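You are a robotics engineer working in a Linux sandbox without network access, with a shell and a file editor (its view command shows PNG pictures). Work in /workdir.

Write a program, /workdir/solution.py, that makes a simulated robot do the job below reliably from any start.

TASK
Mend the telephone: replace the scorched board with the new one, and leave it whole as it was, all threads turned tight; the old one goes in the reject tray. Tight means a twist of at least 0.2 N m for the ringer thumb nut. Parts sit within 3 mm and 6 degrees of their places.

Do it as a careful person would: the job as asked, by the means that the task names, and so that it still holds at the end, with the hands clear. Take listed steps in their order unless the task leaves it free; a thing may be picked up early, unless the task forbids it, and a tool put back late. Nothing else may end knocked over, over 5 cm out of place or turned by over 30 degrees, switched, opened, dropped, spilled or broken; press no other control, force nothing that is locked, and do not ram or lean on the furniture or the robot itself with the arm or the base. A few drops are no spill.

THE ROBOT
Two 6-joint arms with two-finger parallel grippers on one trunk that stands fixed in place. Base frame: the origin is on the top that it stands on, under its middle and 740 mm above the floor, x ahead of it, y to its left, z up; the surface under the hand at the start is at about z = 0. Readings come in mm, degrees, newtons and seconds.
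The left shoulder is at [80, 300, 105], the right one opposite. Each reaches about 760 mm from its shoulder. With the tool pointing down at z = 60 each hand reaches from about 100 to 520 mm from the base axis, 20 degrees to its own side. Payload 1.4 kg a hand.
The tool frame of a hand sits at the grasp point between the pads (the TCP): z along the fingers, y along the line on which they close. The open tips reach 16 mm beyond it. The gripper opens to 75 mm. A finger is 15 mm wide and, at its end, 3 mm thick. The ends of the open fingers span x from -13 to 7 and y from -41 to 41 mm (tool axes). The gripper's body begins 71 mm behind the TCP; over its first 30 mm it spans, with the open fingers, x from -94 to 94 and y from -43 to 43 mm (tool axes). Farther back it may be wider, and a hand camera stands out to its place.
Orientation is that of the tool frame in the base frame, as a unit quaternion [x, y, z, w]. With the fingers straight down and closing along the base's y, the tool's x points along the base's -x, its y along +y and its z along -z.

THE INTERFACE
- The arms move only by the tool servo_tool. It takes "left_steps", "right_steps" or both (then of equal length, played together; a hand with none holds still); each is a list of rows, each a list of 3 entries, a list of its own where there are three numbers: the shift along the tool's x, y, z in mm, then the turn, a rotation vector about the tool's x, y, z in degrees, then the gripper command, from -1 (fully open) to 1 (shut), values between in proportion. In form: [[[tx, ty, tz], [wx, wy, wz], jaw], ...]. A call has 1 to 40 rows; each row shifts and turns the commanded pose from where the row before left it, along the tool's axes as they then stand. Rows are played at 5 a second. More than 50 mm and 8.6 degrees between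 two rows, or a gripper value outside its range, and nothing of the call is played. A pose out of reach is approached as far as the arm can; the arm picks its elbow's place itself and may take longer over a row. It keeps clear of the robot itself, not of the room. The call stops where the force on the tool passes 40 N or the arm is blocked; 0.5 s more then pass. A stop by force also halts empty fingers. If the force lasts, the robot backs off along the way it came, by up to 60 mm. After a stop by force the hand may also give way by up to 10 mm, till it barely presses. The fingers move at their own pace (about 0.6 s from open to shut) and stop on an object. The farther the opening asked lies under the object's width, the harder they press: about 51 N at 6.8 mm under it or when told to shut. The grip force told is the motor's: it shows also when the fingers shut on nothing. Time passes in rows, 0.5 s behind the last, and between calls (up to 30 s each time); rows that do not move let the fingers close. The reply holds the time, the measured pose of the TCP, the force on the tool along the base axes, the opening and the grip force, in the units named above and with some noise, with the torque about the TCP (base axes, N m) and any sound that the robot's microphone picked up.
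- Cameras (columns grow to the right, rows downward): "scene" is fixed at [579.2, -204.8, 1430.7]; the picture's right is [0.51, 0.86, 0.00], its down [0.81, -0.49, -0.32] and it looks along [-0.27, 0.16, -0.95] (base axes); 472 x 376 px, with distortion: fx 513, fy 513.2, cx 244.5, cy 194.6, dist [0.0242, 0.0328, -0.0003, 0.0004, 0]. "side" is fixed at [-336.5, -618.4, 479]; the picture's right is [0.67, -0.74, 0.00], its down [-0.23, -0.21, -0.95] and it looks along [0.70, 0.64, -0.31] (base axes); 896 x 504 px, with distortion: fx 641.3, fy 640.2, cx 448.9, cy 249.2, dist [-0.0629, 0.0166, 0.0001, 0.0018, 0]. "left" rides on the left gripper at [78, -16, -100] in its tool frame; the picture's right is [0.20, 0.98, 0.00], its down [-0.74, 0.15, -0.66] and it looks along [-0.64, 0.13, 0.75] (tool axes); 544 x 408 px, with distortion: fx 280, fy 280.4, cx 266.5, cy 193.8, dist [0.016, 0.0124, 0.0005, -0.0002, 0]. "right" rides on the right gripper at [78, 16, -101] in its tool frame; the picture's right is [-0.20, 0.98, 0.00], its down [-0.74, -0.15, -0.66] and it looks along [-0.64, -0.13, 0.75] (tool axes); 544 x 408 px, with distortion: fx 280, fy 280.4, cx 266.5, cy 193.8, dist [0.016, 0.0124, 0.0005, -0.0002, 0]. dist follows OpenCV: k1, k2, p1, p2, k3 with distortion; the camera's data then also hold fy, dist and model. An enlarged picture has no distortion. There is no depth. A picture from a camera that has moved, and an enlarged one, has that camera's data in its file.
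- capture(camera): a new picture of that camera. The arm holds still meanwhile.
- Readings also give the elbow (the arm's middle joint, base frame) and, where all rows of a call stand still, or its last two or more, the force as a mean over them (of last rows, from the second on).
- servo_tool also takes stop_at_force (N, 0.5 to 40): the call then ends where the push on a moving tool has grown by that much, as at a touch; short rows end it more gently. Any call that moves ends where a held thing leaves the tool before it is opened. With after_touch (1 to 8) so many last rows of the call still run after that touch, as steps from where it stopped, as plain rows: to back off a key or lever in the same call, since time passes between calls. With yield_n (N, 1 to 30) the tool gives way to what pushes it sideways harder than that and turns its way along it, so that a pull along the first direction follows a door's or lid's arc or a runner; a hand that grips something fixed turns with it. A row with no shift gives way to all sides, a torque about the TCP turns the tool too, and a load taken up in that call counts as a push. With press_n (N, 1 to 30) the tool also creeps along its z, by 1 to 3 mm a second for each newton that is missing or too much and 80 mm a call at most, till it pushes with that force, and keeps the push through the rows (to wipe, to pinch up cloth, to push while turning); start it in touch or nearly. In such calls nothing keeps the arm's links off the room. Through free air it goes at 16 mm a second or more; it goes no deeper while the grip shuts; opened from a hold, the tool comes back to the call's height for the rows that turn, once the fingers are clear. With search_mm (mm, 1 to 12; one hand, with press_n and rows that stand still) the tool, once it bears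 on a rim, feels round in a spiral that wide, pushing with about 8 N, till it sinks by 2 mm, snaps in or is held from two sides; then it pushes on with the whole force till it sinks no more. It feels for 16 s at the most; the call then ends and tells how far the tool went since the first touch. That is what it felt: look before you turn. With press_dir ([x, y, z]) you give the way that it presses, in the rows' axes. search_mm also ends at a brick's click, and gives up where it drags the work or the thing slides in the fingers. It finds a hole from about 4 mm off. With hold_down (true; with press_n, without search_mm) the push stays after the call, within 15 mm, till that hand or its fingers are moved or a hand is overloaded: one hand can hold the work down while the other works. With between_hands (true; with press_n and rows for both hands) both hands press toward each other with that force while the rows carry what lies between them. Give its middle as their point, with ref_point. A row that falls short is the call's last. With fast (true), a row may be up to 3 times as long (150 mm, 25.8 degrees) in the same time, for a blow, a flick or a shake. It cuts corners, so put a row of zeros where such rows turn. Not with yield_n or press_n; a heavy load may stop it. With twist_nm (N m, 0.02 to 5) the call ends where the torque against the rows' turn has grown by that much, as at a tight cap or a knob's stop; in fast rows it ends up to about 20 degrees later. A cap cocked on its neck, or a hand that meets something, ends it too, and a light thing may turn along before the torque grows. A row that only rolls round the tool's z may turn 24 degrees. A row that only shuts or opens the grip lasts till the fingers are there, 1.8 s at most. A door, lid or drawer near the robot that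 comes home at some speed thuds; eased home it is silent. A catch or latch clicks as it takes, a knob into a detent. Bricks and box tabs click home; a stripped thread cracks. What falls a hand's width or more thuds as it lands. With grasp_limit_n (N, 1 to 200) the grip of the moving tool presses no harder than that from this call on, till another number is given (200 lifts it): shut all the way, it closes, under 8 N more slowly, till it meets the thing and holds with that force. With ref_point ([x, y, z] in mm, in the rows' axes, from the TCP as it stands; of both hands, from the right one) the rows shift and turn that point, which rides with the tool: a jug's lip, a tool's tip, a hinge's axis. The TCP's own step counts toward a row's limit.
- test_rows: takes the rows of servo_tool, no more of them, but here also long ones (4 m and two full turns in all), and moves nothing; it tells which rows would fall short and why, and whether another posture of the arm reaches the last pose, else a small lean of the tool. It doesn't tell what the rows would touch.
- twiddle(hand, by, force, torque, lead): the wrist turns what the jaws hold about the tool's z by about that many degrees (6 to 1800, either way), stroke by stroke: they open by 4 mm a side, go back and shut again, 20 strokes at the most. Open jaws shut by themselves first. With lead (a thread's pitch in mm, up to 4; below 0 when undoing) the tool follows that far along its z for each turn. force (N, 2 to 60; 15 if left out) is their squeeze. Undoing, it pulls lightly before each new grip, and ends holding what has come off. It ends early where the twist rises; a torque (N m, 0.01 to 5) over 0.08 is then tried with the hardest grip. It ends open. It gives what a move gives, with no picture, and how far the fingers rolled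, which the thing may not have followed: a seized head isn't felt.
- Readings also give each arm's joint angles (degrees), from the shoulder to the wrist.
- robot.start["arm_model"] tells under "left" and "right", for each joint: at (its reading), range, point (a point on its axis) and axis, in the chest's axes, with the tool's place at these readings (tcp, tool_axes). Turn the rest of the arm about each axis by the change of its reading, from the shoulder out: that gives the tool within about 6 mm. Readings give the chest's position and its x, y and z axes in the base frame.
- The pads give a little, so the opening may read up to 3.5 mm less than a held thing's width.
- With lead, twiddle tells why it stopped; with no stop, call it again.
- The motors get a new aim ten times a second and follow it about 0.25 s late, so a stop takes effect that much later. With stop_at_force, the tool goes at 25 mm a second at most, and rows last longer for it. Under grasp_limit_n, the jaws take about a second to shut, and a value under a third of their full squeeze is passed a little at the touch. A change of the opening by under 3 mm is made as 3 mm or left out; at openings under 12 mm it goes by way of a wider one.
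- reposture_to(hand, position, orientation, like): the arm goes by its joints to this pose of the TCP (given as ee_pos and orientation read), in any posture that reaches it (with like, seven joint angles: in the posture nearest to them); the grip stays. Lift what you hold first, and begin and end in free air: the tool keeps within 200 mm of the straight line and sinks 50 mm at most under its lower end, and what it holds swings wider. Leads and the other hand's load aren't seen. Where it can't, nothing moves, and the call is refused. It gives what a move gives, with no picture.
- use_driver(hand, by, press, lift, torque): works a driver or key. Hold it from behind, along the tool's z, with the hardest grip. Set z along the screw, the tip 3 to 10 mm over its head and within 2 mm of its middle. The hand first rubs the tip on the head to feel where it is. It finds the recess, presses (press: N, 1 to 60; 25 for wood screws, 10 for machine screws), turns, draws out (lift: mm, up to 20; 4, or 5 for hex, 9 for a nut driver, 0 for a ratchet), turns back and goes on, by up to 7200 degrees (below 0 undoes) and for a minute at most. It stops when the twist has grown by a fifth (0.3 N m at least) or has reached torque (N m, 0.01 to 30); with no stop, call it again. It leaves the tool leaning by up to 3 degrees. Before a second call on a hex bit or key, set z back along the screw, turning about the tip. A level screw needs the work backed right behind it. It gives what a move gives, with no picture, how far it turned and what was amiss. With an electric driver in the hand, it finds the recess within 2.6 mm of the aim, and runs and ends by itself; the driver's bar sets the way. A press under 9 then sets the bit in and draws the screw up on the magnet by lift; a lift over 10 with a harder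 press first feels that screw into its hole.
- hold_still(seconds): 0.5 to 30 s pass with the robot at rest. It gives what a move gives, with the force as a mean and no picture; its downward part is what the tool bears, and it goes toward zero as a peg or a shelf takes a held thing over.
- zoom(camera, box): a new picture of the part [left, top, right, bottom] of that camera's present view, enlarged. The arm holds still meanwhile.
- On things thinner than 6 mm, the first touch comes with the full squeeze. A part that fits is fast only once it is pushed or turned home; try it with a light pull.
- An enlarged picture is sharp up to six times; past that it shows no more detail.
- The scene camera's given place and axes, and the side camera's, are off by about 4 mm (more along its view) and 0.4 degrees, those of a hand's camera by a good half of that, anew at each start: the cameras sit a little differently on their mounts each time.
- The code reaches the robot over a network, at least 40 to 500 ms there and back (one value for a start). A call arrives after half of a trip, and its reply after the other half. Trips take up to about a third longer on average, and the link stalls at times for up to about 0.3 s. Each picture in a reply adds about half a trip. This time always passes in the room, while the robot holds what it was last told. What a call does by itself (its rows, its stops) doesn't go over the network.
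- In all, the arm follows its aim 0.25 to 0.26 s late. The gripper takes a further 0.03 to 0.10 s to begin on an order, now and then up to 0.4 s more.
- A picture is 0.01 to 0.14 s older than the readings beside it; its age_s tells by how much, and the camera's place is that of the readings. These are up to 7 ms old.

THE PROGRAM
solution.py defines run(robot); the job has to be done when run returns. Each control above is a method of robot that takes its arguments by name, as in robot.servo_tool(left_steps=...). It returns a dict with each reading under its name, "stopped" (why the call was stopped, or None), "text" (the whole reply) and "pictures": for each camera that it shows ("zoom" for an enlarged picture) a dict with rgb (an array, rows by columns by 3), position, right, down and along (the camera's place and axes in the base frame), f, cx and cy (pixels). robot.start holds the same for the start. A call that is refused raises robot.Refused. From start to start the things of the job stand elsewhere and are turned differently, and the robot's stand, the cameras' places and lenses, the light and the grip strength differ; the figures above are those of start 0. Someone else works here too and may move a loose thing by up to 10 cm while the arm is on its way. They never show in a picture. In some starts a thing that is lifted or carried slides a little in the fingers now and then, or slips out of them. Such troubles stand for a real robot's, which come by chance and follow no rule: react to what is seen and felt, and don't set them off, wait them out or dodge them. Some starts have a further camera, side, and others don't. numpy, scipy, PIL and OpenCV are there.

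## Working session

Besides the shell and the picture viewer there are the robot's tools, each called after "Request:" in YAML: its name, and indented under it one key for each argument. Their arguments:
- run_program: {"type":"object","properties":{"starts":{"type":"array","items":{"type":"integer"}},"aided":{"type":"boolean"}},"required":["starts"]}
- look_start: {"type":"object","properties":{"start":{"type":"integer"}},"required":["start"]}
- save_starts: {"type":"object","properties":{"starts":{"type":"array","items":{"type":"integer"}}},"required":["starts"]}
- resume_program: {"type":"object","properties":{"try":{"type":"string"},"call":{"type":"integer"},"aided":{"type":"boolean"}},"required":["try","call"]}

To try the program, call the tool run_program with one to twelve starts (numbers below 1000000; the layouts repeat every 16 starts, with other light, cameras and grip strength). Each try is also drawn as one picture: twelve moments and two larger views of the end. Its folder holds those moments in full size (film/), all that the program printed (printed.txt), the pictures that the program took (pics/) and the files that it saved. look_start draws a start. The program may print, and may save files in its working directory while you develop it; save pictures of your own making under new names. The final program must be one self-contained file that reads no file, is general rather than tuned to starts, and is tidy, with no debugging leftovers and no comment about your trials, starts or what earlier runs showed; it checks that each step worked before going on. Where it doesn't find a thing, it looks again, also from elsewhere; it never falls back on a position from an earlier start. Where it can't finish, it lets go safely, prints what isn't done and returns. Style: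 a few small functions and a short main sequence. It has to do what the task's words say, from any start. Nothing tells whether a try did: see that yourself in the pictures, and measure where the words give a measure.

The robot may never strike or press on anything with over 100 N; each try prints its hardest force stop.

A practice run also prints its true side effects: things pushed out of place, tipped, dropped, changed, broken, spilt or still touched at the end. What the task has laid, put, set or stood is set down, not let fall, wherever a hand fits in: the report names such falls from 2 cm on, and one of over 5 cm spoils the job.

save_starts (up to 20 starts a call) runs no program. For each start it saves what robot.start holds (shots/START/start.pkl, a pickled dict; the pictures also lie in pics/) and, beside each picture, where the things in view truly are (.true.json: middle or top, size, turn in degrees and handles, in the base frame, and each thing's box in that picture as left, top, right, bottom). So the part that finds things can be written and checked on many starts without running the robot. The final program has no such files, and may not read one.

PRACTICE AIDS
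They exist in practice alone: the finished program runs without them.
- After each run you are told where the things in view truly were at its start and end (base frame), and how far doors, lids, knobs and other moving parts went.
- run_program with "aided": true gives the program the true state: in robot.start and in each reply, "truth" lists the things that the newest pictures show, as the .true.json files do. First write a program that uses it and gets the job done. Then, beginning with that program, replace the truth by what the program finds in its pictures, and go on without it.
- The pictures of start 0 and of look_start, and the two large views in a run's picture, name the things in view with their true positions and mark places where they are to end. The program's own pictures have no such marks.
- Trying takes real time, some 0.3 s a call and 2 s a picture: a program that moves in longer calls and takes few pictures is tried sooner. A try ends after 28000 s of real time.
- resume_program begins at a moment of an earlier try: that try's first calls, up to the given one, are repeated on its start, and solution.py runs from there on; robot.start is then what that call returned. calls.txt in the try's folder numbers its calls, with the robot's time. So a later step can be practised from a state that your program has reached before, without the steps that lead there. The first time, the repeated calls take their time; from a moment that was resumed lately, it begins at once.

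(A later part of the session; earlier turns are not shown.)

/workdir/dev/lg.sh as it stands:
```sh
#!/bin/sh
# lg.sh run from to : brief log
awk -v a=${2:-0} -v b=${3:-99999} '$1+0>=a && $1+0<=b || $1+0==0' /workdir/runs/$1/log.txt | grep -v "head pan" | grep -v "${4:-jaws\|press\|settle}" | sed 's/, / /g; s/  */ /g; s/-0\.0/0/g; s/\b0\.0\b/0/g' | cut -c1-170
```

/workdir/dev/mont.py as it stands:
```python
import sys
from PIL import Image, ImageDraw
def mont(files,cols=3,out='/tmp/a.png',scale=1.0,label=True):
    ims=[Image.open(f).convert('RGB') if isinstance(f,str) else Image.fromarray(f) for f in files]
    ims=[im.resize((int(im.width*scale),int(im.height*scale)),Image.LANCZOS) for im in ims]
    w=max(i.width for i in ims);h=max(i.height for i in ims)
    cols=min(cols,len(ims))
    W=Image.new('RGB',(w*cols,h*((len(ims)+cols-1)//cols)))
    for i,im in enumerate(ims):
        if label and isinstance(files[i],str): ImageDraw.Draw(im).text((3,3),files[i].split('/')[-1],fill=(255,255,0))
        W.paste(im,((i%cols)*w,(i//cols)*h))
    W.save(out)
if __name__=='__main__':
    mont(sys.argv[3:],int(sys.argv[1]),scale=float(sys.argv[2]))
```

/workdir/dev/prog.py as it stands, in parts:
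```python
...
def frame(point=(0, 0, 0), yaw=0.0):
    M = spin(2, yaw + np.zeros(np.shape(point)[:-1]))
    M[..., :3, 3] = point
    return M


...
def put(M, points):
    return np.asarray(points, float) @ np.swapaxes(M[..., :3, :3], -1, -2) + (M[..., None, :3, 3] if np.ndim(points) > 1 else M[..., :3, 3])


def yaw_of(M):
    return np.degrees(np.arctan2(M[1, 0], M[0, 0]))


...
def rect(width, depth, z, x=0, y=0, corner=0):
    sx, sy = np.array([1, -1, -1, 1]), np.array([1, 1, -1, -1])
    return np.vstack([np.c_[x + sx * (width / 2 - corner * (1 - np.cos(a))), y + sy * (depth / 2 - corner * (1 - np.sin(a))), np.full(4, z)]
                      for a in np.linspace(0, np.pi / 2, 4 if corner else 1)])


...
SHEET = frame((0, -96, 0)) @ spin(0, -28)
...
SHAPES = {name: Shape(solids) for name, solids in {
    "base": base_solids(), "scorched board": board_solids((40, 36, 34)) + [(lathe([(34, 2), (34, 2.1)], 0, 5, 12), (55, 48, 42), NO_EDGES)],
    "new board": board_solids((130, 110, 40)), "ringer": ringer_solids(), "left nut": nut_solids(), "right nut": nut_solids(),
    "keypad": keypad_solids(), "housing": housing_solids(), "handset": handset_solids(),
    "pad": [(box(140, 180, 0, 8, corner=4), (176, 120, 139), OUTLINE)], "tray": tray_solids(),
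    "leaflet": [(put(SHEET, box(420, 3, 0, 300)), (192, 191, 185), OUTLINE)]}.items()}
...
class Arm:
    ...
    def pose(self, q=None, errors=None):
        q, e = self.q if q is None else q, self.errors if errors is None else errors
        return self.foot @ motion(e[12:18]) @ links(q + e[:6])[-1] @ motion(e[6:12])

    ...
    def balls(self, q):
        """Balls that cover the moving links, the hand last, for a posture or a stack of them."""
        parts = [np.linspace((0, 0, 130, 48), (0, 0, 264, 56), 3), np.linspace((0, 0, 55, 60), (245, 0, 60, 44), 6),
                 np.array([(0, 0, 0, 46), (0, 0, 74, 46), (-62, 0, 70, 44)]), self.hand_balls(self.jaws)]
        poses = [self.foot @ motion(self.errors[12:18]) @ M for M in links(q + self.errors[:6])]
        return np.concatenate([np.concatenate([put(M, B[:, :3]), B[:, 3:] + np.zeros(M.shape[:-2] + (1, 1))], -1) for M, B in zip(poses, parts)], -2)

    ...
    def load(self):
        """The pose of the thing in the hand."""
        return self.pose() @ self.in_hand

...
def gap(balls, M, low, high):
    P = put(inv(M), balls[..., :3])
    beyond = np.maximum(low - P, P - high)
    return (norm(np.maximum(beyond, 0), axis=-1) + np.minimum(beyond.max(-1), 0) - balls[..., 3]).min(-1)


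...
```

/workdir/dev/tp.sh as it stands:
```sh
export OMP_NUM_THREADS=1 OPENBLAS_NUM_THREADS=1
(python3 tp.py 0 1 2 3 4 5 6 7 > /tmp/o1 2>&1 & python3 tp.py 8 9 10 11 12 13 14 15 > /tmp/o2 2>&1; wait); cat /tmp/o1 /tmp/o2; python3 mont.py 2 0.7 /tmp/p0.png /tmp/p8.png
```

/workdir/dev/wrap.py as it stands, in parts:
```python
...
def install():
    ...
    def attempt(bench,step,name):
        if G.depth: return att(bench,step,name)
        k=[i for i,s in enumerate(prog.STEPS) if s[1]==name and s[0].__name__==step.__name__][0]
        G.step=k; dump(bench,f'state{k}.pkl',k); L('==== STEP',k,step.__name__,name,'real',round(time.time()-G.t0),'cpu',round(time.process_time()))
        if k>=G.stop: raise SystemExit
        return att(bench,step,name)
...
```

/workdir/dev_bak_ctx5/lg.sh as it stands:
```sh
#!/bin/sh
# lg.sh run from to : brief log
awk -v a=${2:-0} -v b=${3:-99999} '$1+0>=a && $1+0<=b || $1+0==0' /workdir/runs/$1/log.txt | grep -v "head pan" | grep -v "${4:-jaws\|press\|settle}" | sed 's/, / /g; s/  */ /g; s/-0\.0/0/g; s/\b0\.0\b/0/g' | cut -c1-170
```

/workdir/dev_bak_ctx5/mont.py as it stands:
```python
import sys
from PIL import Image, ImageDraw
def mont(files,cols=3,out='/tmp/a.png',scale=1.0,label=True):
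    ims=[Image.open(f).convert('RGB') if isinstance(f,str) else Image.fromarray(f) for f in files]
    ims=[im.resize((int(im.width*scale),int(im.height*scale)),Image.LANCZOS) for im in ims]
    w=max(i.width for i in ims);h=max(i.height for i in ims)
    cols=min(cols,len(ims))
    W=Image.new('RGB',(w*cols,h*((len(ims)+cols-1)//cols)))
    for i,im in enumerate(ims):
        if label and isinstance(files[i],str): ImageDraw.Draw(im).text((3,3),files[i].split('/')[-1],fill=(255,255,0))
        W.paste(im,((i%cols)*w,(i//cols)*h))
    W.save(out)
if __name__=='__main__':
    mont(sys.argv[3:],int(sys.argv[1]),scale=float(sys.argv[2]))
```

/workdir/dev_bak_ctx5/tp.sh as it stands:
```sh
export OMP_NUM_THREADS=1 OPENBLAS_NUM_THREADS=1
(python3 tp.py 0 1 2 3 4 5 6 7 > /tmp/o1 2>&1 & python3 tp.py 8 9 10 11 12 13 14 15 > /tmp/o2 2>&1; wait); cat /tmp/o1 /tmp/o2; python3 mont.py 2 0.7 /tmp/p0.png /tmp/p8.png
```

```bash
cd /workdir/dev && sh tp.sh 2>&1 | cut -c1-170; sh lg.sh 041_start41 800 945 | grep -v "sights\|lift\|carry" | cut -c1-150
```

```text
0 20 ha r24:3 ho l18:3 ke r6:2 le l6:7 ri r12:7 ri r6:2 sc r6:2 ne l0:2 ri r6:2 le l6:7 ri r6:7 ke r6:2 ho l18:3 ha r24:3
1 22 RELAY ne l0:1 ha r0:4 ho r6:4 ke r-6:3 le r6:7 ri r6:7 ri r12:2 sc r0:1 ne r0:2 ri r12:2 le r6:7 ri r6:7 ke r-6:2 ho r6:4 ha r0:4
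2 20 ha l18:3 ho l18:3 ke r6:2 le l12:6 ri l6:7 ri l0:2 sc r12:2 ne l0:1 ri l0:2 le l12:6 ri l6:7 ke r6:2 ho l18:3 ha l18:3
3 21 ha l18:3 ho r30:5 ke r0:2 le l12:7 ri r12:8 ri r12:3 sc r6:2 ne l0:2 ri r12:3 le l12:7 ri r12:8 ke r0:2 ho r30:5 ha l18:2
4 16 ha l6:5 ho l12:4 ke l0:1 le l6:7 ri l12:7 ri l0:2 sc l0:2 ne l12:2 ri l0:2 le l6:7 ri l12:7 ke l0:1 ho l12:4 ha l6:5
5 14 RELAY ne l42:8 ha l6:5 ho l24:6 ke l0:1 le l12:7 ri l12:8 ri l12:3 sc l0:2 ne l0:2 ri l12:3 le l6:7 ri l12:8 ke l0:1 ho l24:6 ha l6:5
6 19 RELAY ne l0:1 ha l30:5 ho r12:4 ke r0:2 le r6:7 ri r12:8 ri l12:3 sc r0:2 ne r0:2 ri l12:3 le r6:7 ri r12:8 ke r0:2 ho r12:4 ha l30:5
7 17 ha l12:4 ho l18:4 ke l0:1 le l6:7 ri l12:7 ri l12:3 sc l0:1 ne l18:3 ri l12:3 le l6:7 ri l12:7 ke l0:1 ho l18:4 ha l12:4
8 19 ha l12:2 ho l12:3 ke r6:2 le l12:7 ri l12:7 ri l0:2 sc r12:2 ne l0:1 ri l0:2 le l0:10 ri l12:7 ke r6:2 ho l12:3 ha l12:2
9 16 ha l12:4 ho l24:5 ke r6:2 le l12:7 ri l12:7 ri l6:2 sc r12:2 ne l0:1 ri l6:2 le l12:7 ri l12:7 ke r6:2 ho l24:4 ha l12:4
10 19 ha l30:5e35 ho r18:4 ke r0:1 le r6:7 ri r6:7 ri r12:3 sc r0:2 ne l18:3 ri r12:3 le r6:7 ri r6:7 ke r0:1 ho r18:4 ha l30:5e35
11 18 ha l18:4 ho l18:2 ke l6:1 le l6:9 ri l6:7 ri l0:3 RELAY sc l0:2 sc r0:2 ne l6:2 ri l0:2 le l12:7 ri l6:7 ke l6:1 ho l18:2 ha l18:4
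12 15 ha r0:4 ho r6:3 ke r-6:2 le r12:7 ri r6:7 ri r6:2 sc r0:1 ne r24:4 ri r6:2 le r12:7 ri r6:7 ke r-6:2 ho r6:3 ha r0:4
13 17 ha r18:3 ho r18:3 ke l6:2 le r18:12 ri r6:7 ri r6:2 sc r0:2 ne l6:2 ri r6:2 le r18:12 ri r6:7 ke l6:2 ho r18:3 ha r18:3
14 18 ha r18:3 ho r24:4 ke r0:2 le r12:10 ri r6:7 ri r0:2 sc r0:2 ne l12:2 ri r0:2 le r12:10 ri r6:7 ke r0:2 ho r24:4 ha r18:3
15 17 ha l18:2 ho l12:4 ke l0:3 le l12:7 ri r6:7 ri l0:2 sc r6:2 ne l0:2 ri l0:2 le l12:7 ri r6:7 ke l0:3 ho l12:4 ha l18:2
 0 0 survey
 803 1750 touch_down 0.3
 804 1750 held keypad [0.54 0.53] slid [-0.1 0 0.2 0.1 0.4 0] o 55.4 T[1.9 8.6 0.3 1.1] 0
 804 1750 misfit [0.8 0 0.8]
 806 1753 withdraw keypad
 808 1758 inspect keypad
 809 1758 look base [0.45] [9.3 9.4] moved [0.1 0 0.2 -0.3 0.1 -0.1] arm [-0.1 0 0.2] T[1.3 10.1 0.2 1.0] 0
 809 1758 misfit [0.8 0.5 1.4]
 809 1758 ==== STEP 13 snap_on housing real 2877 cpu 178
 809 1758 reach_for housing left tilt24
 809 1758 train housing
 811 1766 look housing [0.43] [4.4 4.4] moved [-2.0 0.9 -0.3 0 0 0.1] arm [-0.1 0.1 -0.5] T[-8.1 8.0 -0.3 0.4] 0
 813 1769 look housing [0.42] [4.4 4.4] moved [0.6 -0.7 -0.2 0 0 -0.1] arm [0 0.1 -0.4] T[-7.5 7.3 -0.2 0.2] 0
 815 1772 look housing [0.42] [4.7 4.7] moved [-0.2 0.6 -0.2 0 0 0] arm [0 0 -0.1] T[-7.8 8.0 -0.2 0.3] 0
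 819 1777 look housing [0.42] [4.0 4.0] moved [-1.0 0.2 -0.1 0 0 0] arm [-0.1 0 -0.1] T[-8.8 8.2 -0.1 0.3] 0
 823 1784 held housing [0.44 0.43] slid [-0.1 0 0.1 0 0.1 0] o 21.6 T[-8.9 8.6 0.1 1.3] 0
 823 1784 lower_onto_base
 823 1784 approach
 825 1792 held housing [0.38 0.37] slid [-0.1 0 -0.1 -0.1 -0.1 0] o 21.6 T[-3.8 11.2 1.1 0.4] 1
 825 1792 look base [0.28] [1.7 1.7] moved [3.6 1.6 0 0 0 0.1] arm [0.1 -0.1 0] T[4.9 11.8 0 1.1] 0
 827 1798 line_up
 828 1798 held housing [0.35 0.35] slid [-0.2 0 0.1 0 0 0] o 21.6 T[2.4 9.7 0.5 0.4] 0
 828 1798 look base [0.42] [] moved [-1.1 -1.6 -0.2 0.1 0.1 -0.7] arm [-0.2 0.1 -0.2] T[3.9 10.3 -0.2 0.4] 0
 830 1800 held housing [0.33 0.33] slid [-0.1 0 0 0 -0.1 0.1] o 21.6 T[1.9 10.3 1.7 0.7] 0
 830 1800 look base [0.43] [] moved [0.4 0 0.2 -0.1 0 0.2] arm [0.1 0 0.1] T[4.3 10.2 0.2 0.5] 0
 840 1814 touch_down 2.1
 841 1814 held housing [0.38 0.38] slid [0.2 0 0.1 0 -1.4 -0.1] o 21.6 T[1.4 11.5 0.4 0.9] 1
 841 1814 misfit [0.7 0.3 3.2]
 848 1824 PRINT housing: the housing doesn't snap home
 848 1824 back_off
 850 1828 back_off
 851 1830 lower_onto_base
 851 1830 approach
 853 1835 held housing [0.36 0.37] slid [0.2 0 0.4 -0.1 -1.5 -0.1] o 21.6 T[4.8 8.5 2.6 0.8] 2
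 853 1835 look base [0.43] [3.5 3.5] moved [-2.6 0.8 -0.1 0 0 0.3] arm [-0.1 0 0] T[1.7 11.0 -0.1 0.8] 0
 855 1842 line_up
 856 1842 held housing [0.35 0.35] slid [0 0.1 0 0 -0.2 0.2] o 21.6 T[1.2 11.3 0.9 0.9] 1
 856 1842 look base [0.38] [] moved [0.6 0.9 0 0 0 0.3] arm [0.1 0 0] T[2.3 11.9 0 1.1] 0
 858 1844 held housing [0.33 0.33] slid [0 0 0 0 0 -0.1] o 21.6 T[1.4 11.5 0 0.8] 0
 858 1844 look base [0.41] [] moved [0 -0.1 0.1 0 0 0] arm [0.1 0 0.1] T[2.4 11.8 0.1 1.0] 0
 867 1856 touch_down 0.3
 868 1856 held housing [0.36 0.35] slid [0 0 0.1 0 0 0.1] o 21.6 T[1.7 10.1 -0.5 0.8] 0
 868 1856 misfit [1.0 0.3 0.4]
 871 1861 ! ['heard: snap']
 875 1867 withdraw housing
 877 1871 ==== STEP 14 put_back handset real 3037 cpu 188
 877 1871 reach_for handset left tilt12
 877 1871 train handset
 879 1876 look handset [0.39] [2.5 2.5] moved [0.2 0.6 0 0 0 -0.1] arm [0 0 0] T[-7.7 2.5 0 0.1] 0
 881 1880 look handset [0.41] [2.9 3.2] moved [-0.5 0.5 -0.1 0 0 0] arm [-0.1 0.1 -0.1] T[-8.2 3.0 -0.1 0.1] 0
 883 1883 look handset [0.35] [2.6 2.9] moved [-0.4 0.1 -0.1 0 0 0.1] arm [-0.2 0.2 -0.1] T[-8.6 3.1 -0.1 0.1] 0
 886 1888 look handset [0.42] [2.7 2.8] moved [-3.3 -0.3 -0.1 0 0 0.1] arm [-0.1 0.1 -0.1] T[-11.9 2.8 -0.1 0.2] 0
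 890 1894 held handset [0.39 0.37] slid [-0.4 -0.2 -0.1 -0.1 0.4 0] o 33.6 T[-10.9 2.7 0.5 0.3] 0
 890 1894 lower_onto_base
 890 1894 approach
 892 1903 held handset [0.32 0.37] slid [0.1 0 -1.6 -0.2 -2.3 0.3] o 33.6 T[-1.9 11.1 0.2 1.2] 1
 892 1903 look base [0.51] [6.3 6.2] moved [-0.7 1.9 -0.1 0.1 0 0.3] arm [0 -0.1 0] T[1.2 11.9 -0.1 1.3] 0
 894 1908 line_up
 895 1908 held handset [0.38 0.38] slid [-0.1 0 0.5 -0.2 0.1 0] o 33.6 T[1.3 10.5 2.2 0.2] 2
 895 1908 look base [0.5] [] moved [0.8 -1.4 0.1 -0.1 -0.1 -0.3] arm [0 0.1 -0.1] T[2.1 10.5 0.1 1.0] 0
 900 1914 held handset [0.44 0.4] slid [0.1 0 0.1 -0.3 0.1 0] o 33.6 T[0.9 10.8 3.2 0.8] 2
 900 1914 look base [0.5] [] moved [-0.1 0.2 -0.2 0 -0.1 0] arm [0 0 -0.1] T[1.9 10.7 -0.2 0.9] 0
 905 1923 touch_down 0.9
 906 1923 held handset [0.46 0.47] slid [0.2 -0.1 1.1 -0.1 1.4 0] o 33.6 T[1.7 10.7 4.9 0.7] 2
 906 1923 misfit [1.3 0.2 6.2]
 909 1928 held handset [0.39 143] slid [0.1 0.1 -2.0 0.2 -1.3 0] o 33.6 T[1.6 11.4 2.8 0.8] 2
 909 1928 approach
 911 1933 held handset [0.37 0.38] slid [-0.1 0 0 0 -0.1 0] o 33.6 T[1.4 10.7 1.6 0.8] 2
 911 1933 look base [0.53] [5.8 6.0] moved [0.2 0.2 0.1 0 0 0.1] arm [0 0 0] T[2.1 10.9 0.1 1.1] 0
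 913 1938 line_up
 914 1938 held handset [0.4 0.38] slid [-0.2 0 0.6 -0.2 -0.3 0] o 33.6 T[-0.5 11.6 1.2 1.1] 1
 914 1938 look base [0.52] [] moved [-0.4 0.7 -0.2 0 -0.1 0] arm [0 0 -0.1] T[1.6 11.6 -0.2 1.0] 0
 916 1941 held handset [0.41 0.39] slid [-0.2 0 0.2 -0.2 0 0.1] o 33.6 T[-0.6 11.2 2.7 0.7] 2
 916 1941 look base [0.51] [] moved [0.3 -0.3 0 -0.1 -0.1 0] arm [0 0 0] T[2.0 11.3 0 1.0] 0
 927 1956 touch_down 0.4
 928 1956 held handset [0.45 0.5] slid [0.4 0 1.3 0 1.5 -0.1] o 33.6 T[1.4 10.7 3.7 0.9] 1
 928 1956 misfit [1.8 0.2 4.5]
 928 1956 line_up
 929 1956 held handset [0.5 0.48] slid [0 0 0.1 0 0 0] o 33.6 T[1.4 10.7 3.9 0.9] 1
 929 1956 look base [0.5] [] moved [-0.2 -0.1 0.1 -0.1 0 0] arm [0 0 0] T[1.8 11.2 0.1 1.0] 0
 933 1960 held handset [0.48 0.49] slid [-0.1 0 0 0 0 0] o 33.6 T[0.7 10.2 1.3 0] 0
 933 1960 look base [0.5] [] moved [-0.3 -0.4 0 0 0 -0.1] arm [0 0.1 0] T[1.5 10.8 0 0.9] 0
 935 1962 held handset [0.46 0.49] slid [0 0 0 0 0 0] o 33.6 T[-0.2 10.4 1.5 0.9] 1
 935 1962 look base [0.5] [] moved [-0.1 0 0.2 0 -0.1 0] arm [0 0.1 0.1] T[1.4 10.8 0.2 1.0] 0
 937 1965 withdraw handset
 939 1970 inspect handset
 941 1972 look base [0.45] [6.6 6.6] moved [-0.2 1.5 -0.2 0.1 0 0.3] arm [-0.1 0 0] T[1.2 12.3 -0.2 1.2] 0
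 941 1972 misfit [1.4 0.3 0.5]
 941 1972 leave
 941 1972 back_off
 944 1980 back_off
 945 1981 DONE
 945 1981 real 3173 cpu 202 MB 192
```

View /tmp/a.png

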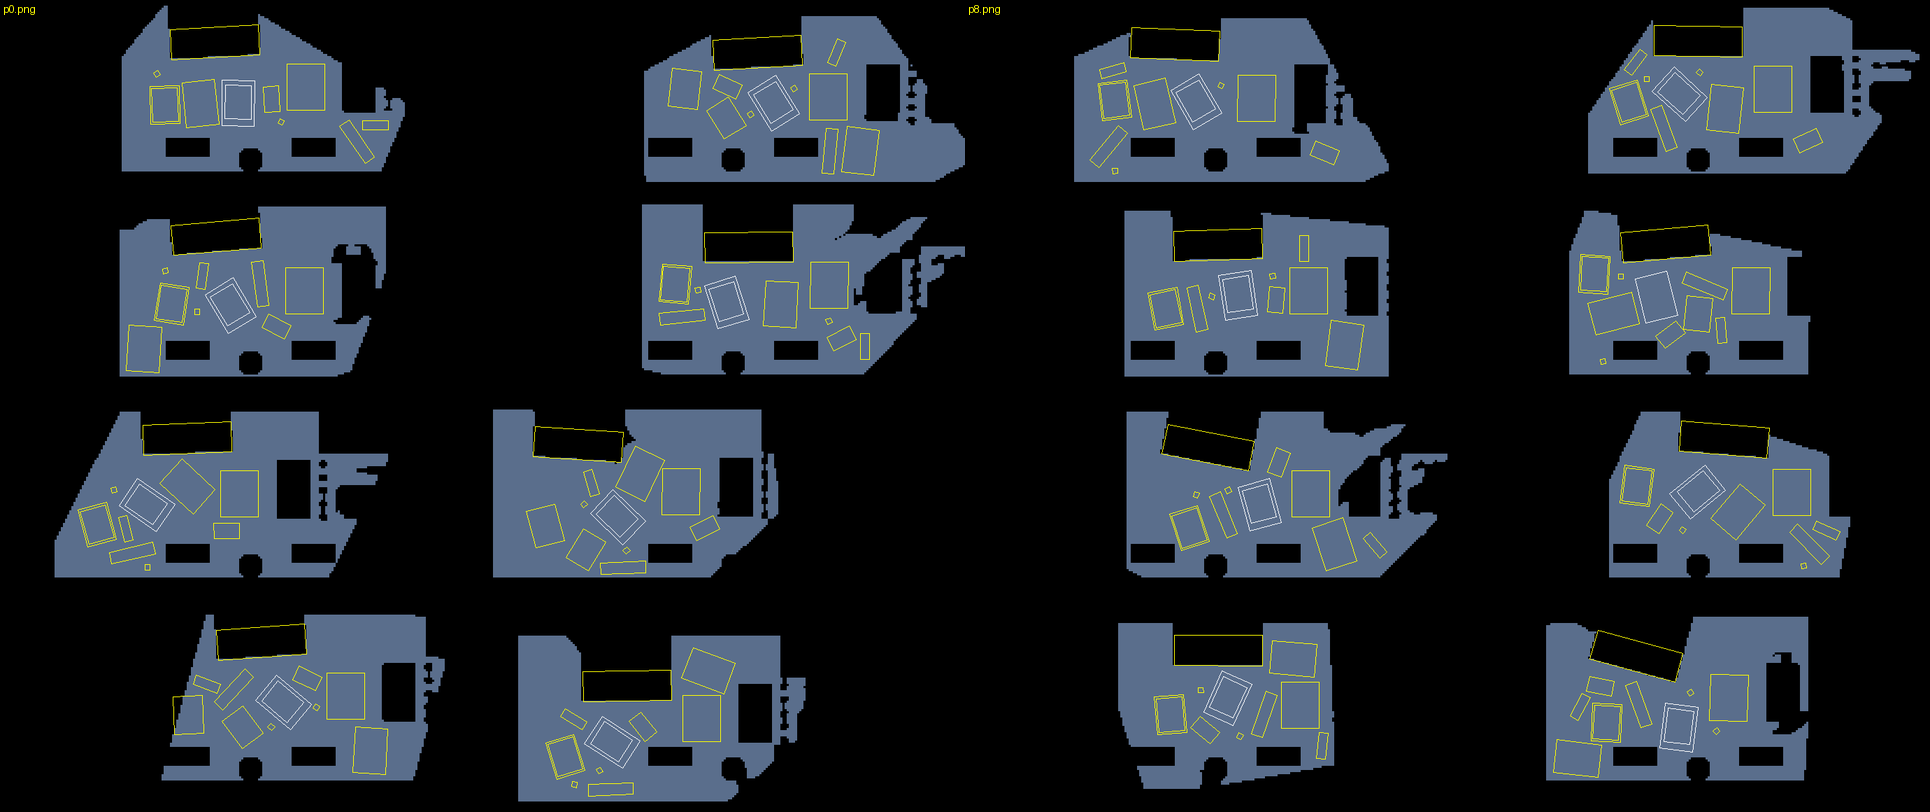

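```bash
cd /workdir/dev && for s in 33 45; do echo == $s; awk '/STEP 14/{p=1} p' ../runs/041_start$s/log.txt > /tmp/l.txt; grep -n "misfit\|touch_down\|PRINT\|inspect\|reach_for\|withdraw" /tmp/l.txt | sed 's/^[0-9]*: *//; s/  */ /g; s/, / /g' | awk '{printf "%s | ", substr($0,index($0,$3))} END{print ""}' | sed 's/reach_for/\nreach_for/g'; done; grep "STEP" ../runs/041_start45/log.txt | awk '{print $1,$5,$6,$7}' | tr '\n' ';'
```

```text
== 33

reach_for handset right tilt0 | touch_down -0.8 | misfit [0.4 0.1 -0.3] | withdraw handset | inspect handset | misfit [6.3 0.3 1.0] | 
reach_for handset left tilt30 | touch_down 1.2 | misfit [6.6 0.2 4.0] | withdraw handset | inspect handset | misfit [4.1 0.1 0.2] | 
reach_for handset right tilt6 | touch_down -0.2 | misfit [2.2 0.1 0.5] | withdraw handset | inspect handset | misfit [2.8 0.2 0.2] | 
reach_for handset left tilt30 | touch_down -0.1 | misfit [2.5 0.2 2.4] | withdraw handset | inspect handset | misfit [2.2 0.3 0.7] | PRINT handset: the handset is off its seat | 
reach_for handset left tilt30 | touch_down 0.3 | misfit [2.9 0.1 2.6] | withdraw handset | inspect handset | misfit [1.4 0.3 0.4] | 
== 45

reach_for handset right tilt24 | touch_down -0.1 | misfit [1.2 0.0 1.5] | withdraw handset | inspect handset | misfit [4.0 0.8 1.2] | 
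reach_for handset right tilt24 | touch_down 0.1 | misfit [3.9 0.1 2.0] | withdraw handset | inspect handset | misfit [2.1 0.5 0.6] | 
reach_for handset right tilt24 | touch_down 4.5 | misfit [6.2 0.6 6.6] | touch_down 3.4 | misfit [6.0 0.3 8.2] | touch_down 0.1 | misfit [3.3 0.1 1.8] | withdraw handset | inspect handset | misfit [2.4 0.3 0.5] | 
reach_for handset right tilt24 | touch_down 0.5 | misfit [1.0 0.0 1.9] | withdraw handset | inspect handset | misfit [4.3 0.4 0.2] | PRINT handset: the handset is off its seat | 
reach_for handset right tilt24 | touch_down 1.6 | misfit [1.5 0.2 3.5] | withdraw handset | inspect handset | misfit [4.8 0.4 0.1] | 
reach_for handset right tilt24 | touch_down 2.1 | misfit [5.5 0.0 7.2] | touch_down 0.7 | misfit [3.4 0.1 1.9] | withdraw handset | inspect handset | misfit [1.4 0.2 0.5] | 
9 0 bring_near new;9 1 put_aside handset;39 2 put_aside housing;64 3 put_aside keypad;94 4 put_aside left;322 5 put_aside right;449 6 put_aside ringer;471 7 reject scorched;495 8 put_back new;559 9 put_back ringer;603 10 screw_on left;900 11 screw_on right;1051 12 put_back keypad;1086 13 snap_on housing;1139 14 put_back handset;
```

```bash
cd /workdir/dev && python - <<'E'
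from dv import *
import re
r='../runs/041_start35/'
mv=pickle.load(open(r+'moves.pkl','rb')); b=pickle.load(open(r+'state14.pkl','rb'))[0]
print(b.poses['leaflet'][:2,3],yaw_of(b.poses['leaflet']))
L=frame((556,-81,0),-90)@SHEET
out=[]
for n,side,aim,q,F,T,held,push,free,stop,droop,skew in mv:
    a=b.arms[side=='right']; B=a.balls(q[None]); g=gap(B,L,(-210,0,0),(210,3,300))[0]
    if g<22: out.append((n,side[0],held and held[:4],round(g)))
print(out[:60])
E
grep "STEP" ../runs/041_start35/log.txt | awk '{print $1,$5,$6,$7}' | tr '\n' ';'
```

```text
[567.45 -78.65] -89.68636396115862
[]
9 0 bring_near new;9 1 put_aside handset;38 2 put_aside housing;68 3 put_aside keypad;90 4 put_aside left;216 5 put_aside right;341 6 put_aside ringer;364 7 reject scorched;388 8 put_back new;433 9 put_back ringer;467 10 screw_on left;616 11 screw_on right;781 12 put_back keypad;816 13 snap_on housing;857 14 put_back handset;
```

```bash
cd /workdir/dev && python - <<'E'
from dv import *
r='../runs/041_start35/'
mv=pickle.load(open(r+'moves.pkl','rb'))
for k in (2,3,7,8,13,14):
    b=pickle.load(open(r+f'state{k}.pkl','rb'))[0]; print(k,{n[:6]:[*M[:2,3].round(),round(yaw_of(M))] for n,M in b.poses.items() if n not in b.seated and n not in('tray','pad')})
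print(put(frame((556,-81,0),-90),rect(420,193,0)))
print(put(b.poses['leaflet'],rect(420,193,0)))
E
sh lg.sh 041_start35 9 68 "jaws\|press\|settle\|sights" | cut -c1-150; ls ../runs/041_start35/pics | wc -l
```

```text
2 {'new bo': [np.float64(367.0), np.float64(270.0), -95], 'leafle': [np.float64(567.0), np.float64(-79.0), -90], 'handse': [np.float64(224.0), np.float64(236.0), -76]}
3 {'new bo': [np.float64(367.0), np.float64(270.0), -95], 'leafle': [np.float64(567.0), np.float64(-79.0), -90], 'handse': [np.float64(224.0), np.float64(236.0), -76], 'housin': [np.float64(292.0), np.float64(-211.0), -91]}
7 {'new bo': [np.float64(367.0), np.float64(270.0), -95], 'leafle': [np.float64(567.0), np.float64(-79.0), -90], 'handse': [np.float64(224.0), np.float64(236.0), -76], 'housin': [np.float64(292.0), np.float64(-211.0), -91], 'keypad': [np.float64(114.0), np.float64(-497.0), 171], 'left n': [np.float64(122.0), np.float64(129.0), -167], 'right ': [np.float64(97.0), np.float64(-594.0), 140], 'ringer': [np.float64(502.0), np.float64(239.0), -96]}
8 {'new bo': [np.float64(367.0), np.float64(270.0), -95], 'leafle': [np.float64(567.0), np.float64(-79.0), -90], 'handse': [np.float64(224.0), np.float64(236.0), -76], 'housin': [np.float64(292.0), np.float64(-211.0), -91], 'keypad': [np.float64(114.0), np.float64(-497.0), 171], 'left n': [np.float64(122.0), np.float64(129.0), -167], 'right ': [np.float64(97.0), np.float64(-594.0), 140], 'ringer': [np.float64(502.0), np.float64(239.0), -96], 'scorch': [np.float64(352.0), np.float64(-450.0), -90]}
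13 {'leafle': [np.float64(567.0), np.float64(-79.0), -90], 'handse': [np.float64(224.0), np.float64(236.0), -76], 'housin': [np.float64(292.0), np.float64(-211.0), -91], 'scorch': [np.float64(352.0), np.float64(-450.0), -90]}
14 {'leafle': [np.float64(567.0), np.float64(-79.0), -90], 'handse': [np.float64(224.0), np.float64(236.0), -76], 'scorch': [np.float64(352.0), np.float64(-450.0), -90]}
[[ 652.5 -291.     0. ]
 [ 652.5  129.     0. ]
 [ 459.5  129.     0. ]
 [ 459.5 -291.     0. ]]
[[ 665.1  -288.11    0.  ]
 [ 662.8   131.88    0.  ]
 [ 469.8   130.82    0.  ]
 [ 472.1  -289.17    0.  ]]
 0 0 survey
 9 22 {'tray': [348.3 -447.3 90.3] 'pad': [366.6 270.2 -95.5] 'new board': [366.8 270.1 -94.7] 'base': [280.7 29.7 -73.1] 'leaflet': [567.5 -78.6 -89.
 9 22 ==== STEP 0 bring_near new board real 24 cpu 5
 9 22 plan_places new board
 9 22 ==== STEP 1 put_aside handset real 84 cpu 18
 9 22 reach_for handset left tilt18
 9 22 train base
 10 22 fingers left [0.65] [0 1.9 -0.7 -0.1 0 0]
 12 44 look base [0.53] [6.6 6.5] moved [0.4 0 0.1 0 0 0.2] arm [2.1 0.8 -0.5] T[0.5 2.8 0.1 0.2] 0
 14 49 look base [0.54] [7.9 8.0] moved [-0.1 0.1 0 0 0 -0.1] arm [0.5 -1.2 3.1] T[0.3 2.9 0 0.1] 0
 16 56 look base [0.48] [7.1 7.2] moved [-0.1 -0.2 0 0 0 -0.1] arm [1.5 1.0 -0.6] T[0.2 2.7 0 0] 0
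 18 64 look base [0.48] [6.6 6.7] moved [0.2 -0.1 0.2 -0.2 -0.1 0.2] arm [-0.2 -0.8 0.4] T[0.4 2.6 0.2 0.1] 0
 20 67 look base [0.49] [6.6 6.6] moved [0.2 -0.2 0.1 -0.1 -0.1 -0.1] arm [0.1 0.2 0] T[0.6 2.3 0.1 0] 0
 22 71 look base [0.5] [7.3 7.3] moved [-0.4 0.4 0 -0.1 0 0] arm [-0.2 -0.1 0] T[0.2 2.8 0 0] 0
 25 76 look base [0.52] [6.9 6.8] moved [-0.1 0.4 0.2 0 0 0.3] arm [0 0 0.2] T[0.1 3.2 0.2 0.2] 0
 25 76 lift
 29 83 held handset [0.4 0.4] slid [-0.4 0.4 -0.1 0.2 0.7 -0.4] o 33.6 T[0.3 0.7 0.2 -0.3] 0
 29 83 carry
 30 88 set_down
 31 88 held handset [0.32 0.3] slid [0 -0.1 0.6 0 -0.3 0] o 33.6 T[0.1 2.4 1.0 0.2] 0
 33 94 touch_down 0
 35 97 withdraw handset
 38 102 look handset [0.47] [3.2 3.2] moved [1.5 -0.3 0 0 0 0] arm [0.1 0 -0.2] T[0.1 3.0 0 -0.1] 0
 38 102 ==== STEP 2 put_aside housing real 186 cpu 27
 38 102 reach_for housing right tilt24
 38 102 train base
 39 102 fingers right [0.64] [1.1 1.9 -3.2 -0.1 0 0]
 42 110 look base [0.59] [2.5 7.8] moved [0.2 0 -0.1 0 0 0.5] arm [0.1 2.8 -1.5] T[0.2 3.2 -0.1 0.7] 0
 44 116 look base [0.59] [9.1 9.2] moved [-0.2 0.5 0 0 0 -0.1] arm [-3.8 2.8 2.1] T[0 3.7 0 0.7] 0
 46 120 look base [0.62] [8.9 9.0] moved [-0.5 -0.6 0 -0.1 0 -0.7] arm [1.7 0.9 0.1] T[-0.4 3.1 0 0] 0
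 48 128 look base [0.48] [7.1 7.1] moved [0.1 0.2 0.1 -0.1 0.1 0] arm [-0.3 -0.2 0.4] T[-0.3 3.3 0.1 0] 0
 50 131 look base [0.47] [6.7 6.8] moved [0.1 0.1 0 0 0 0.1] arm [-0.1 0.1 0.1] T[-0.2 3.5 0 0.1] 0
 52 134 look base [0.48] [7.4 7.4] moved [-0.4 -0.2 0.3 0 0 0] arm [0.5 -0.2 0.1] T[-0.6 3.3 0.3 0.1] 0
 55 139 look base [0.45] [5.8 5.9] moved [-0.1 0 0.2 0.1 -0.1 0.1] arm [0.1 0 0.2] T[-0.7 3.3 0.2 0.2] 0
 55 139 lift
 56 142 ! ['heard: pop']
 59 146 held housing [0.43 0.43] slid [0 -0.1 0 -0.3 0.2 0.2] o 21.6 T[-1.2 2.4 0.4 0.1] 0
 59 146 carry
 60 150 set_down
 61 150 held housing [0.42 0.42] slid [0 0 0.1 0 -0.1 -0.1] o 21.6 T[-1.0 3.7 3.4 0] 1
 63 156 touch_down 0.3
 65 159 withdraw housing
 68 164 look housing [0.45] [5.9 5.9] moved [-0.1 -0.1 0 0 0 -0.1] arm [-0.3 -0.1 -0.3] T[0.2 3.6 0 -0.1] 0
 68 164 ==== STEP 3 put_aside keypad real 276 cpu 35
 68 164 reach_for keypad right tilt6
 68 164 train base
502
```

```bash
cd /workdir && python dev/mont.py 4 0.9 runs/041_start35/film/*.png
```

```text
(no output)
```

View /tmp/a.png

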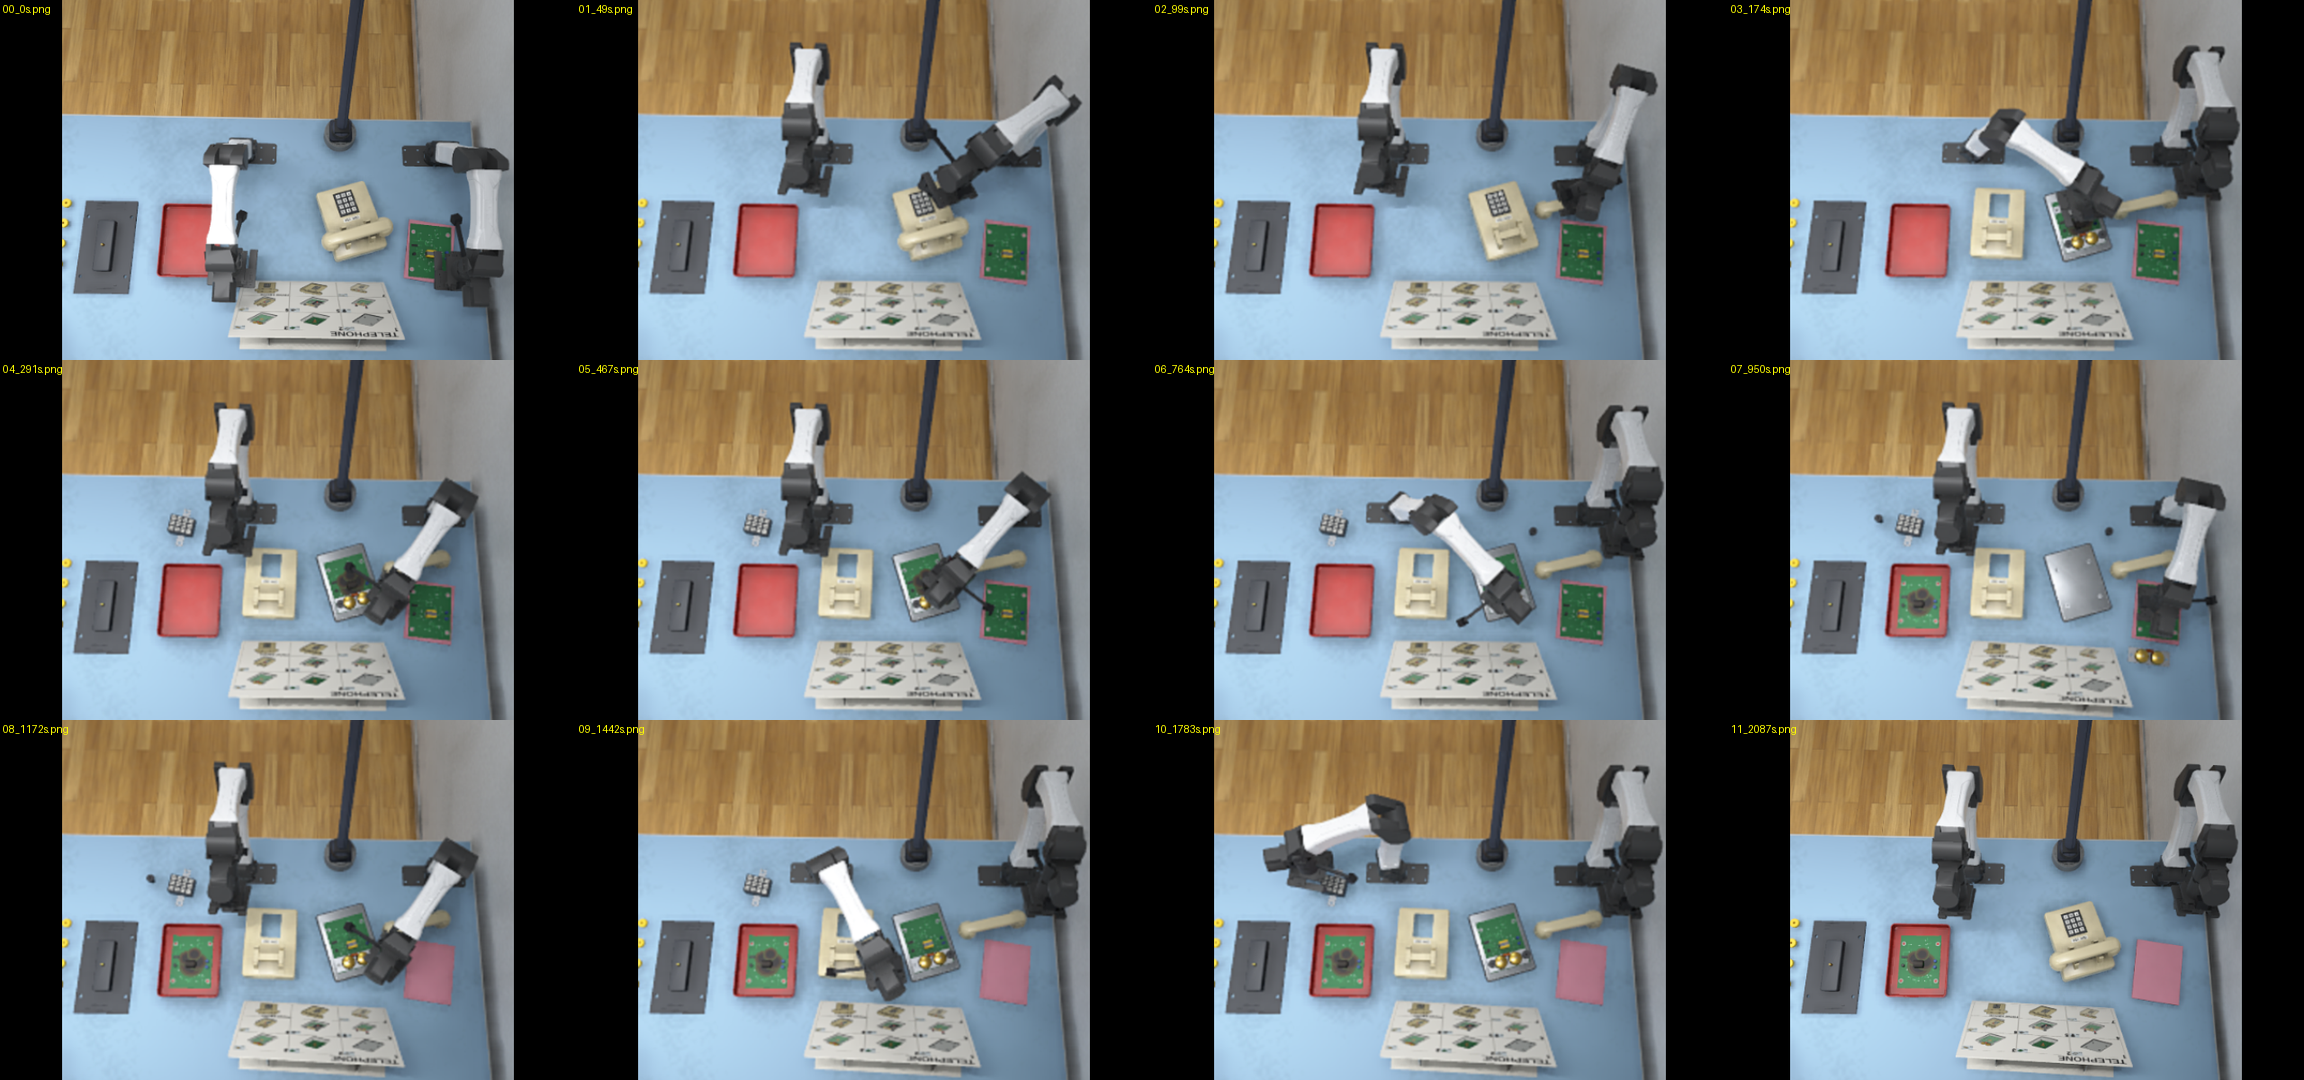

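```bash
cd /workdir/dev && python - <<'E'
from dv import *
r='../runs/041_start35/'
mv=pickle.load(open(r+'moves.pkl','rb')); b=pickle.load(open(r+'state7.pkl','rb'))[0]
L=frame((556,-78,0),-90)@SHEET; last={}
for n,side,aim,q,F,T,held,push,free,stop,droop,skew in mv:
    a=b.arms[side=='right']; Q=np.linspace(last.get(side,q),q,30); last[side]=q
    if 335<n<395:
        B=a.balls(Q); g=gap(B,L,(-210,0,0),(210,100,300)); gl=99
        if held=='ringer':
            P=put(a.pose(Q)@a.in_hand,SHAPES[held].hull); gl=gap(np.pad(P,((0,0),(0,0),(0,1))),L,(-210,0,0),(210,100,300)).min()
        if min(g.min(),gl)<45: print(n,side,held,round(g.min()),round(g[-1]),round(gl),a.pose(q)[:3,3].round(),q.round(),F)
E
sh lg.sh 041_start35 341 366 "jaws\|press\|settle" | cut -c1-150; sed -n '356,359p' ../runs/041_start35/calls.txt | cut -c1-300
```

```text
356 left ringer -7 31 -10 [503. 265.  51.] [-11.  41.  66.  73.   0.  83.] [ 0.4 -0.1 -1.5]
358 left ringer 31 31 44 [506. 265.  35.] [-11.  42.  69.  70.   0.  83.] [ 0.4 -0.4 -0.7]
359 left ringer 31 32 44 [505. 266.  22.] [-11.  41.  73.  65.   0.  83.] [0.5 0.  5. ]
360 left ringer 32 32 45 [505. 266.  23.] [-11.  41.  73.  65.   0.  83.] [ 0.6 -0.9 -0.2]
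361 left None 32 32 99 [505. 266.  23.] [-11.  41.  73.  65.   0.  83.] [-0.7 -0.2  0.2]
362 left None 32 32 99 [504. 266.  37.] [-11.  41.  70.  69.   0.  83.] [ 0.1 -0.1 -0.3]
363 left None 31 33 99 [505. 266.  98.] [-10.  41.  56.  82.   0.  83.] [-0.5  0.4 -0.8]
365 left None 33 326 99 [225. 299. 226.] [ -0. -32. 105.  80.  -0.   0.] [0.1 0.  1. ]
 0 0 survey
 341 842 look right nut [0.64] [3.3 3.3] moved [-0.6 -0.6 0 0 0 0.1] arm [0.3 0 0] T[4.4 3.1 0 -161.8] 0
 341 842 ==== STEP 6 put_aside ringer real 1377 cpu 71
 341 842 reach_for ringer left tilt0
 341 842 train base
 343 853 sights 100 [223.7 328.3] 317
 344 853 look base [0.47] [8.8 8.9] moved [0.7 -0.8 0.2 0.1 -0.1 0.3] arm [0.1 0 0.2] T[-1.1 2.2 0.2 -0.1] 0
 346 856 look base [0.48] [9.0 9.1] moved [-0.4 0.4 -0.1 0.2 0 0] arm [0 -0.1 0.1] T[-1.4 2.5 -0.1 0] 0
 348 859 look base [0.46] [8.3 8.4] moved [-0.1 0 0 0.1 -0.1 0] arm [0 -0.1 0.1] T[-1.6 2.5 0 0] 0
 352 865 look base [0.45] [7.4 7.4] moved [-0.2 -0.4 0 0 -0.1 -0.1] arm [0 0 0] T[-1.7 2.1 0 -0.1] 0
 352 865 lift
 355 870 held ringer [0.44 0.38] slid [0.1 -0.2 -0.1 -0.6 0.1 0.4] o 40.0 T[-2.7 2.0 1.2 0.4] 1
 355 870 carry
 356 875 set_down
 357 875 held ringer [0.48 0.48] slid [0.2 -0.3 -0.3 -0.2 0.4 -0.1] o 40.0 T[-3.3 3.3 4.0 0.5] 1
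 359 880 touch_down 3.2
 361 883 withdraw ringer
 364 888 look ringer [0.51] [5.0 5.1] moved [1.0 -0.5 0.1 0 0 -0.2] arm [0.2 -0.1 0.3] T[-2.4 3.5 0.1 0.3] 0
 364 888 ==== STEP 7 reject scorched board real 1437 cpu 75
 364 888 reach_for scorched board right tilt6
 364 888 train base
 366 899 sights 98 [156.1 223.1] 151
356 874.9 s servo_tool
357 875.3 s capture
358 877.5 s servo_tool
359 880.0 s servo_tool
```

```bash
cd /workdir/dev && for s in 33 45; do echo == $s; awk '/STEP 14/{p=1} p' ../runs/041_start$s/log.txt | grep -v "head pan\|sights\|press\|train" | sed 's/, / /g; s/  */ /g; s/-0\.0/0/g; s/\b0\.0\b/0/g' | cut -c1-140 | awk '/touch_down/{c++} c>=1' | head -24; done
```

```text
== 33
 942 1765 touch_down -0.8
 943 1765 held handset [0.45 0.44] slid [-0.2 0.1 0.2 0 0 -0.2] o 33.5 T[-8.2 8.0 -0.8 1.0] 0
 943 1765 misfit [0.4 0.1 -0.3]
 943 1765 line_up
 944 1765 held handset [0.44 0.45] slid [-0.1 0 0.2 0 0.2 0] o 33.5 T[-8.1 8.1 -0.6 1.0] 0
 944 1765 look base [0.57] [] moved [0.3 0.2 -0.3 0 0 0] arm [0 0 -0.1] T[-7.4 7.5 -0.3 0.1] 0
 946 1768 jaws 52 -> 51.5 [0.5 -0.1 -0.9]
 946 1768 withdraw handset
 948 1772 inspect handset
 950 1774 look base [0.5] [6.0 6.1] moved [-0.1 -0.3 -0.1 0 0 -0.1] arm [0 0 0] T[-7.5 7.2 -0.1 0] 0
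 950 1774 misfit [6.3 0.3 1.0]
 950 1774 reach_for handset left tilt30
 953 1787 look base [0.51] [1.8 1.8] moved [2.1 -1.8 0.1 -0.1 -0.1 0.1] arm [0.8 0.5 2.1] T[-5.4 5.5 0.1 0.1] 0
 955 1790 look base [0.51] [1.9 1.9] moved [0.2 -0.2 0 -0.1 -0.1 0] arm [-0.2 0.1 0.1] T[-5.3 5.2 0 0.1] 0
 957 1793 look base [0.51] [2.2 2.2] moved [0 0.4 0.2 0 -0.1 0] arm [0.2 -0.1 0.2] T[-5.3 5.6 0.2 0.1] 0
 959 1796 settle 1 [-0.6 -0.6 0.3 0 -0.2 0.3]
 960 1798 jaws 0 -> 33.5 [0 -0.4 -0.2]
 961 1798 look base [0.46] [1.9 1.9] moved [-0.4 0.3 0.2 0 0 0.1] arm [0.1 0 0.1] T[-5.6 5.9 0.2 0.2] 0
 961 1798 lift
 964 1805 settle 2 [0.2 -1.3 0.5 0.2 0 0]
 965 1805 held handset [0.34 0.33] slid [0.5 1.0 -0.6 0.1 0.6 -0.2] o 33.5 T[-5.1 6.3 0.8 0.7] 0
 965 1805 lower_onto_base
 965 1805 approach
 967 1810 held handset [0.45 0.45] slid [-0.6 0.3 0.2 0.2 0.4 -0.6] o 33.5 T[-6.0 6.9 2.0 0.1] 1
== 45
1173 2072 touch_down -0.1
1174 2072 held handset [0.47 0.41] slid [-0.2 0 0.5 0.3 -0.3 -0.1] o 33.6 T[-3.2 0.6 1.2 0.3] 1
1174 2072 misfit [1.2 0 1.5]
1174 2072 line_up
1175 2072 held handset [0.48 0.43] slid [-0.2 0 0.1 0.2 0 0] o 33.6 T[-2.9 0.4 1.2 0.4] 1
1175 2072 look base [0.52] [] moved [0.3 -0.3 0 0 0.1 0] arm [0 0 0] T[1.6 1.1 0 0.3] 0
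1182 2079 settle 7 [0.2 -0.7 0.7 0.2 0.1 0.1]
1183 2079 held handset [0.47 0.4] slid [0 0 0.1 0.1 0 0] o 33.6 T[-2.9 0.9 0.6 0.2] 0
1183 2079 look base [0.51] [] moved [0 0.2 0 0 0 0] arm [0 0 0] T[1.6 1.3 0 0.3] 0
1185 2082 jaws 52 -> 51.6 [-0.2 0.1 -1.1]
1185 2082 withdraw handset
1187 2086 inspect handset
1189 2088 look base [0.44] [5.9 5.9] moved [-0.2 0.1 0 0 0 0.6] arm [0 0 0] T[1.4 1.4 0 1.0] 0
1189 2088 misfit [4.0 0.8 1.2]
1189 2088 reach_for handset right tilt24
1191 2095 look base [0.49] [5.6 5.6] moved [0.2 0.7 -0.1 0 0 -0.3] arm [0 0.1 -0.1] T[1.5 2.1 -0.1 0.6] 0
1193 2097 look base [0.47] [5.1 5.1] moved [0 -0.2 0 -0.1 0 0] arm [0 0 0] T[1.6 1.9 0 0.6] 0
1195 2100 look base [0.47] [5.6 5.7] moved [0.3 -1.1 0 0 0 0.1] arm [0 -0.2 0] T[1.8 0.8 0 0.7] 0
1196 2102 settle 1 [0 -0.5 0.8 0 -0.1 -0.2]
1197 2104 settle 0 [-0.1 0.5 -0.1 0.1 0.4 -0.1]
1198 2106 jaws 0 -> 33.6 [-0.3 0.5 0.3]
1199 2106 look base [0.44] [5.3 5.4] moved [0.1 -0.2 -0.1 0.1 0 -0.4] arm [0 0 0] T[1.9 0.6 -0.1 0.3] 0
1199 2106 lift
1202 2112 settle 2 [-0.3 0.4 1.6 0 0.1 0]
```

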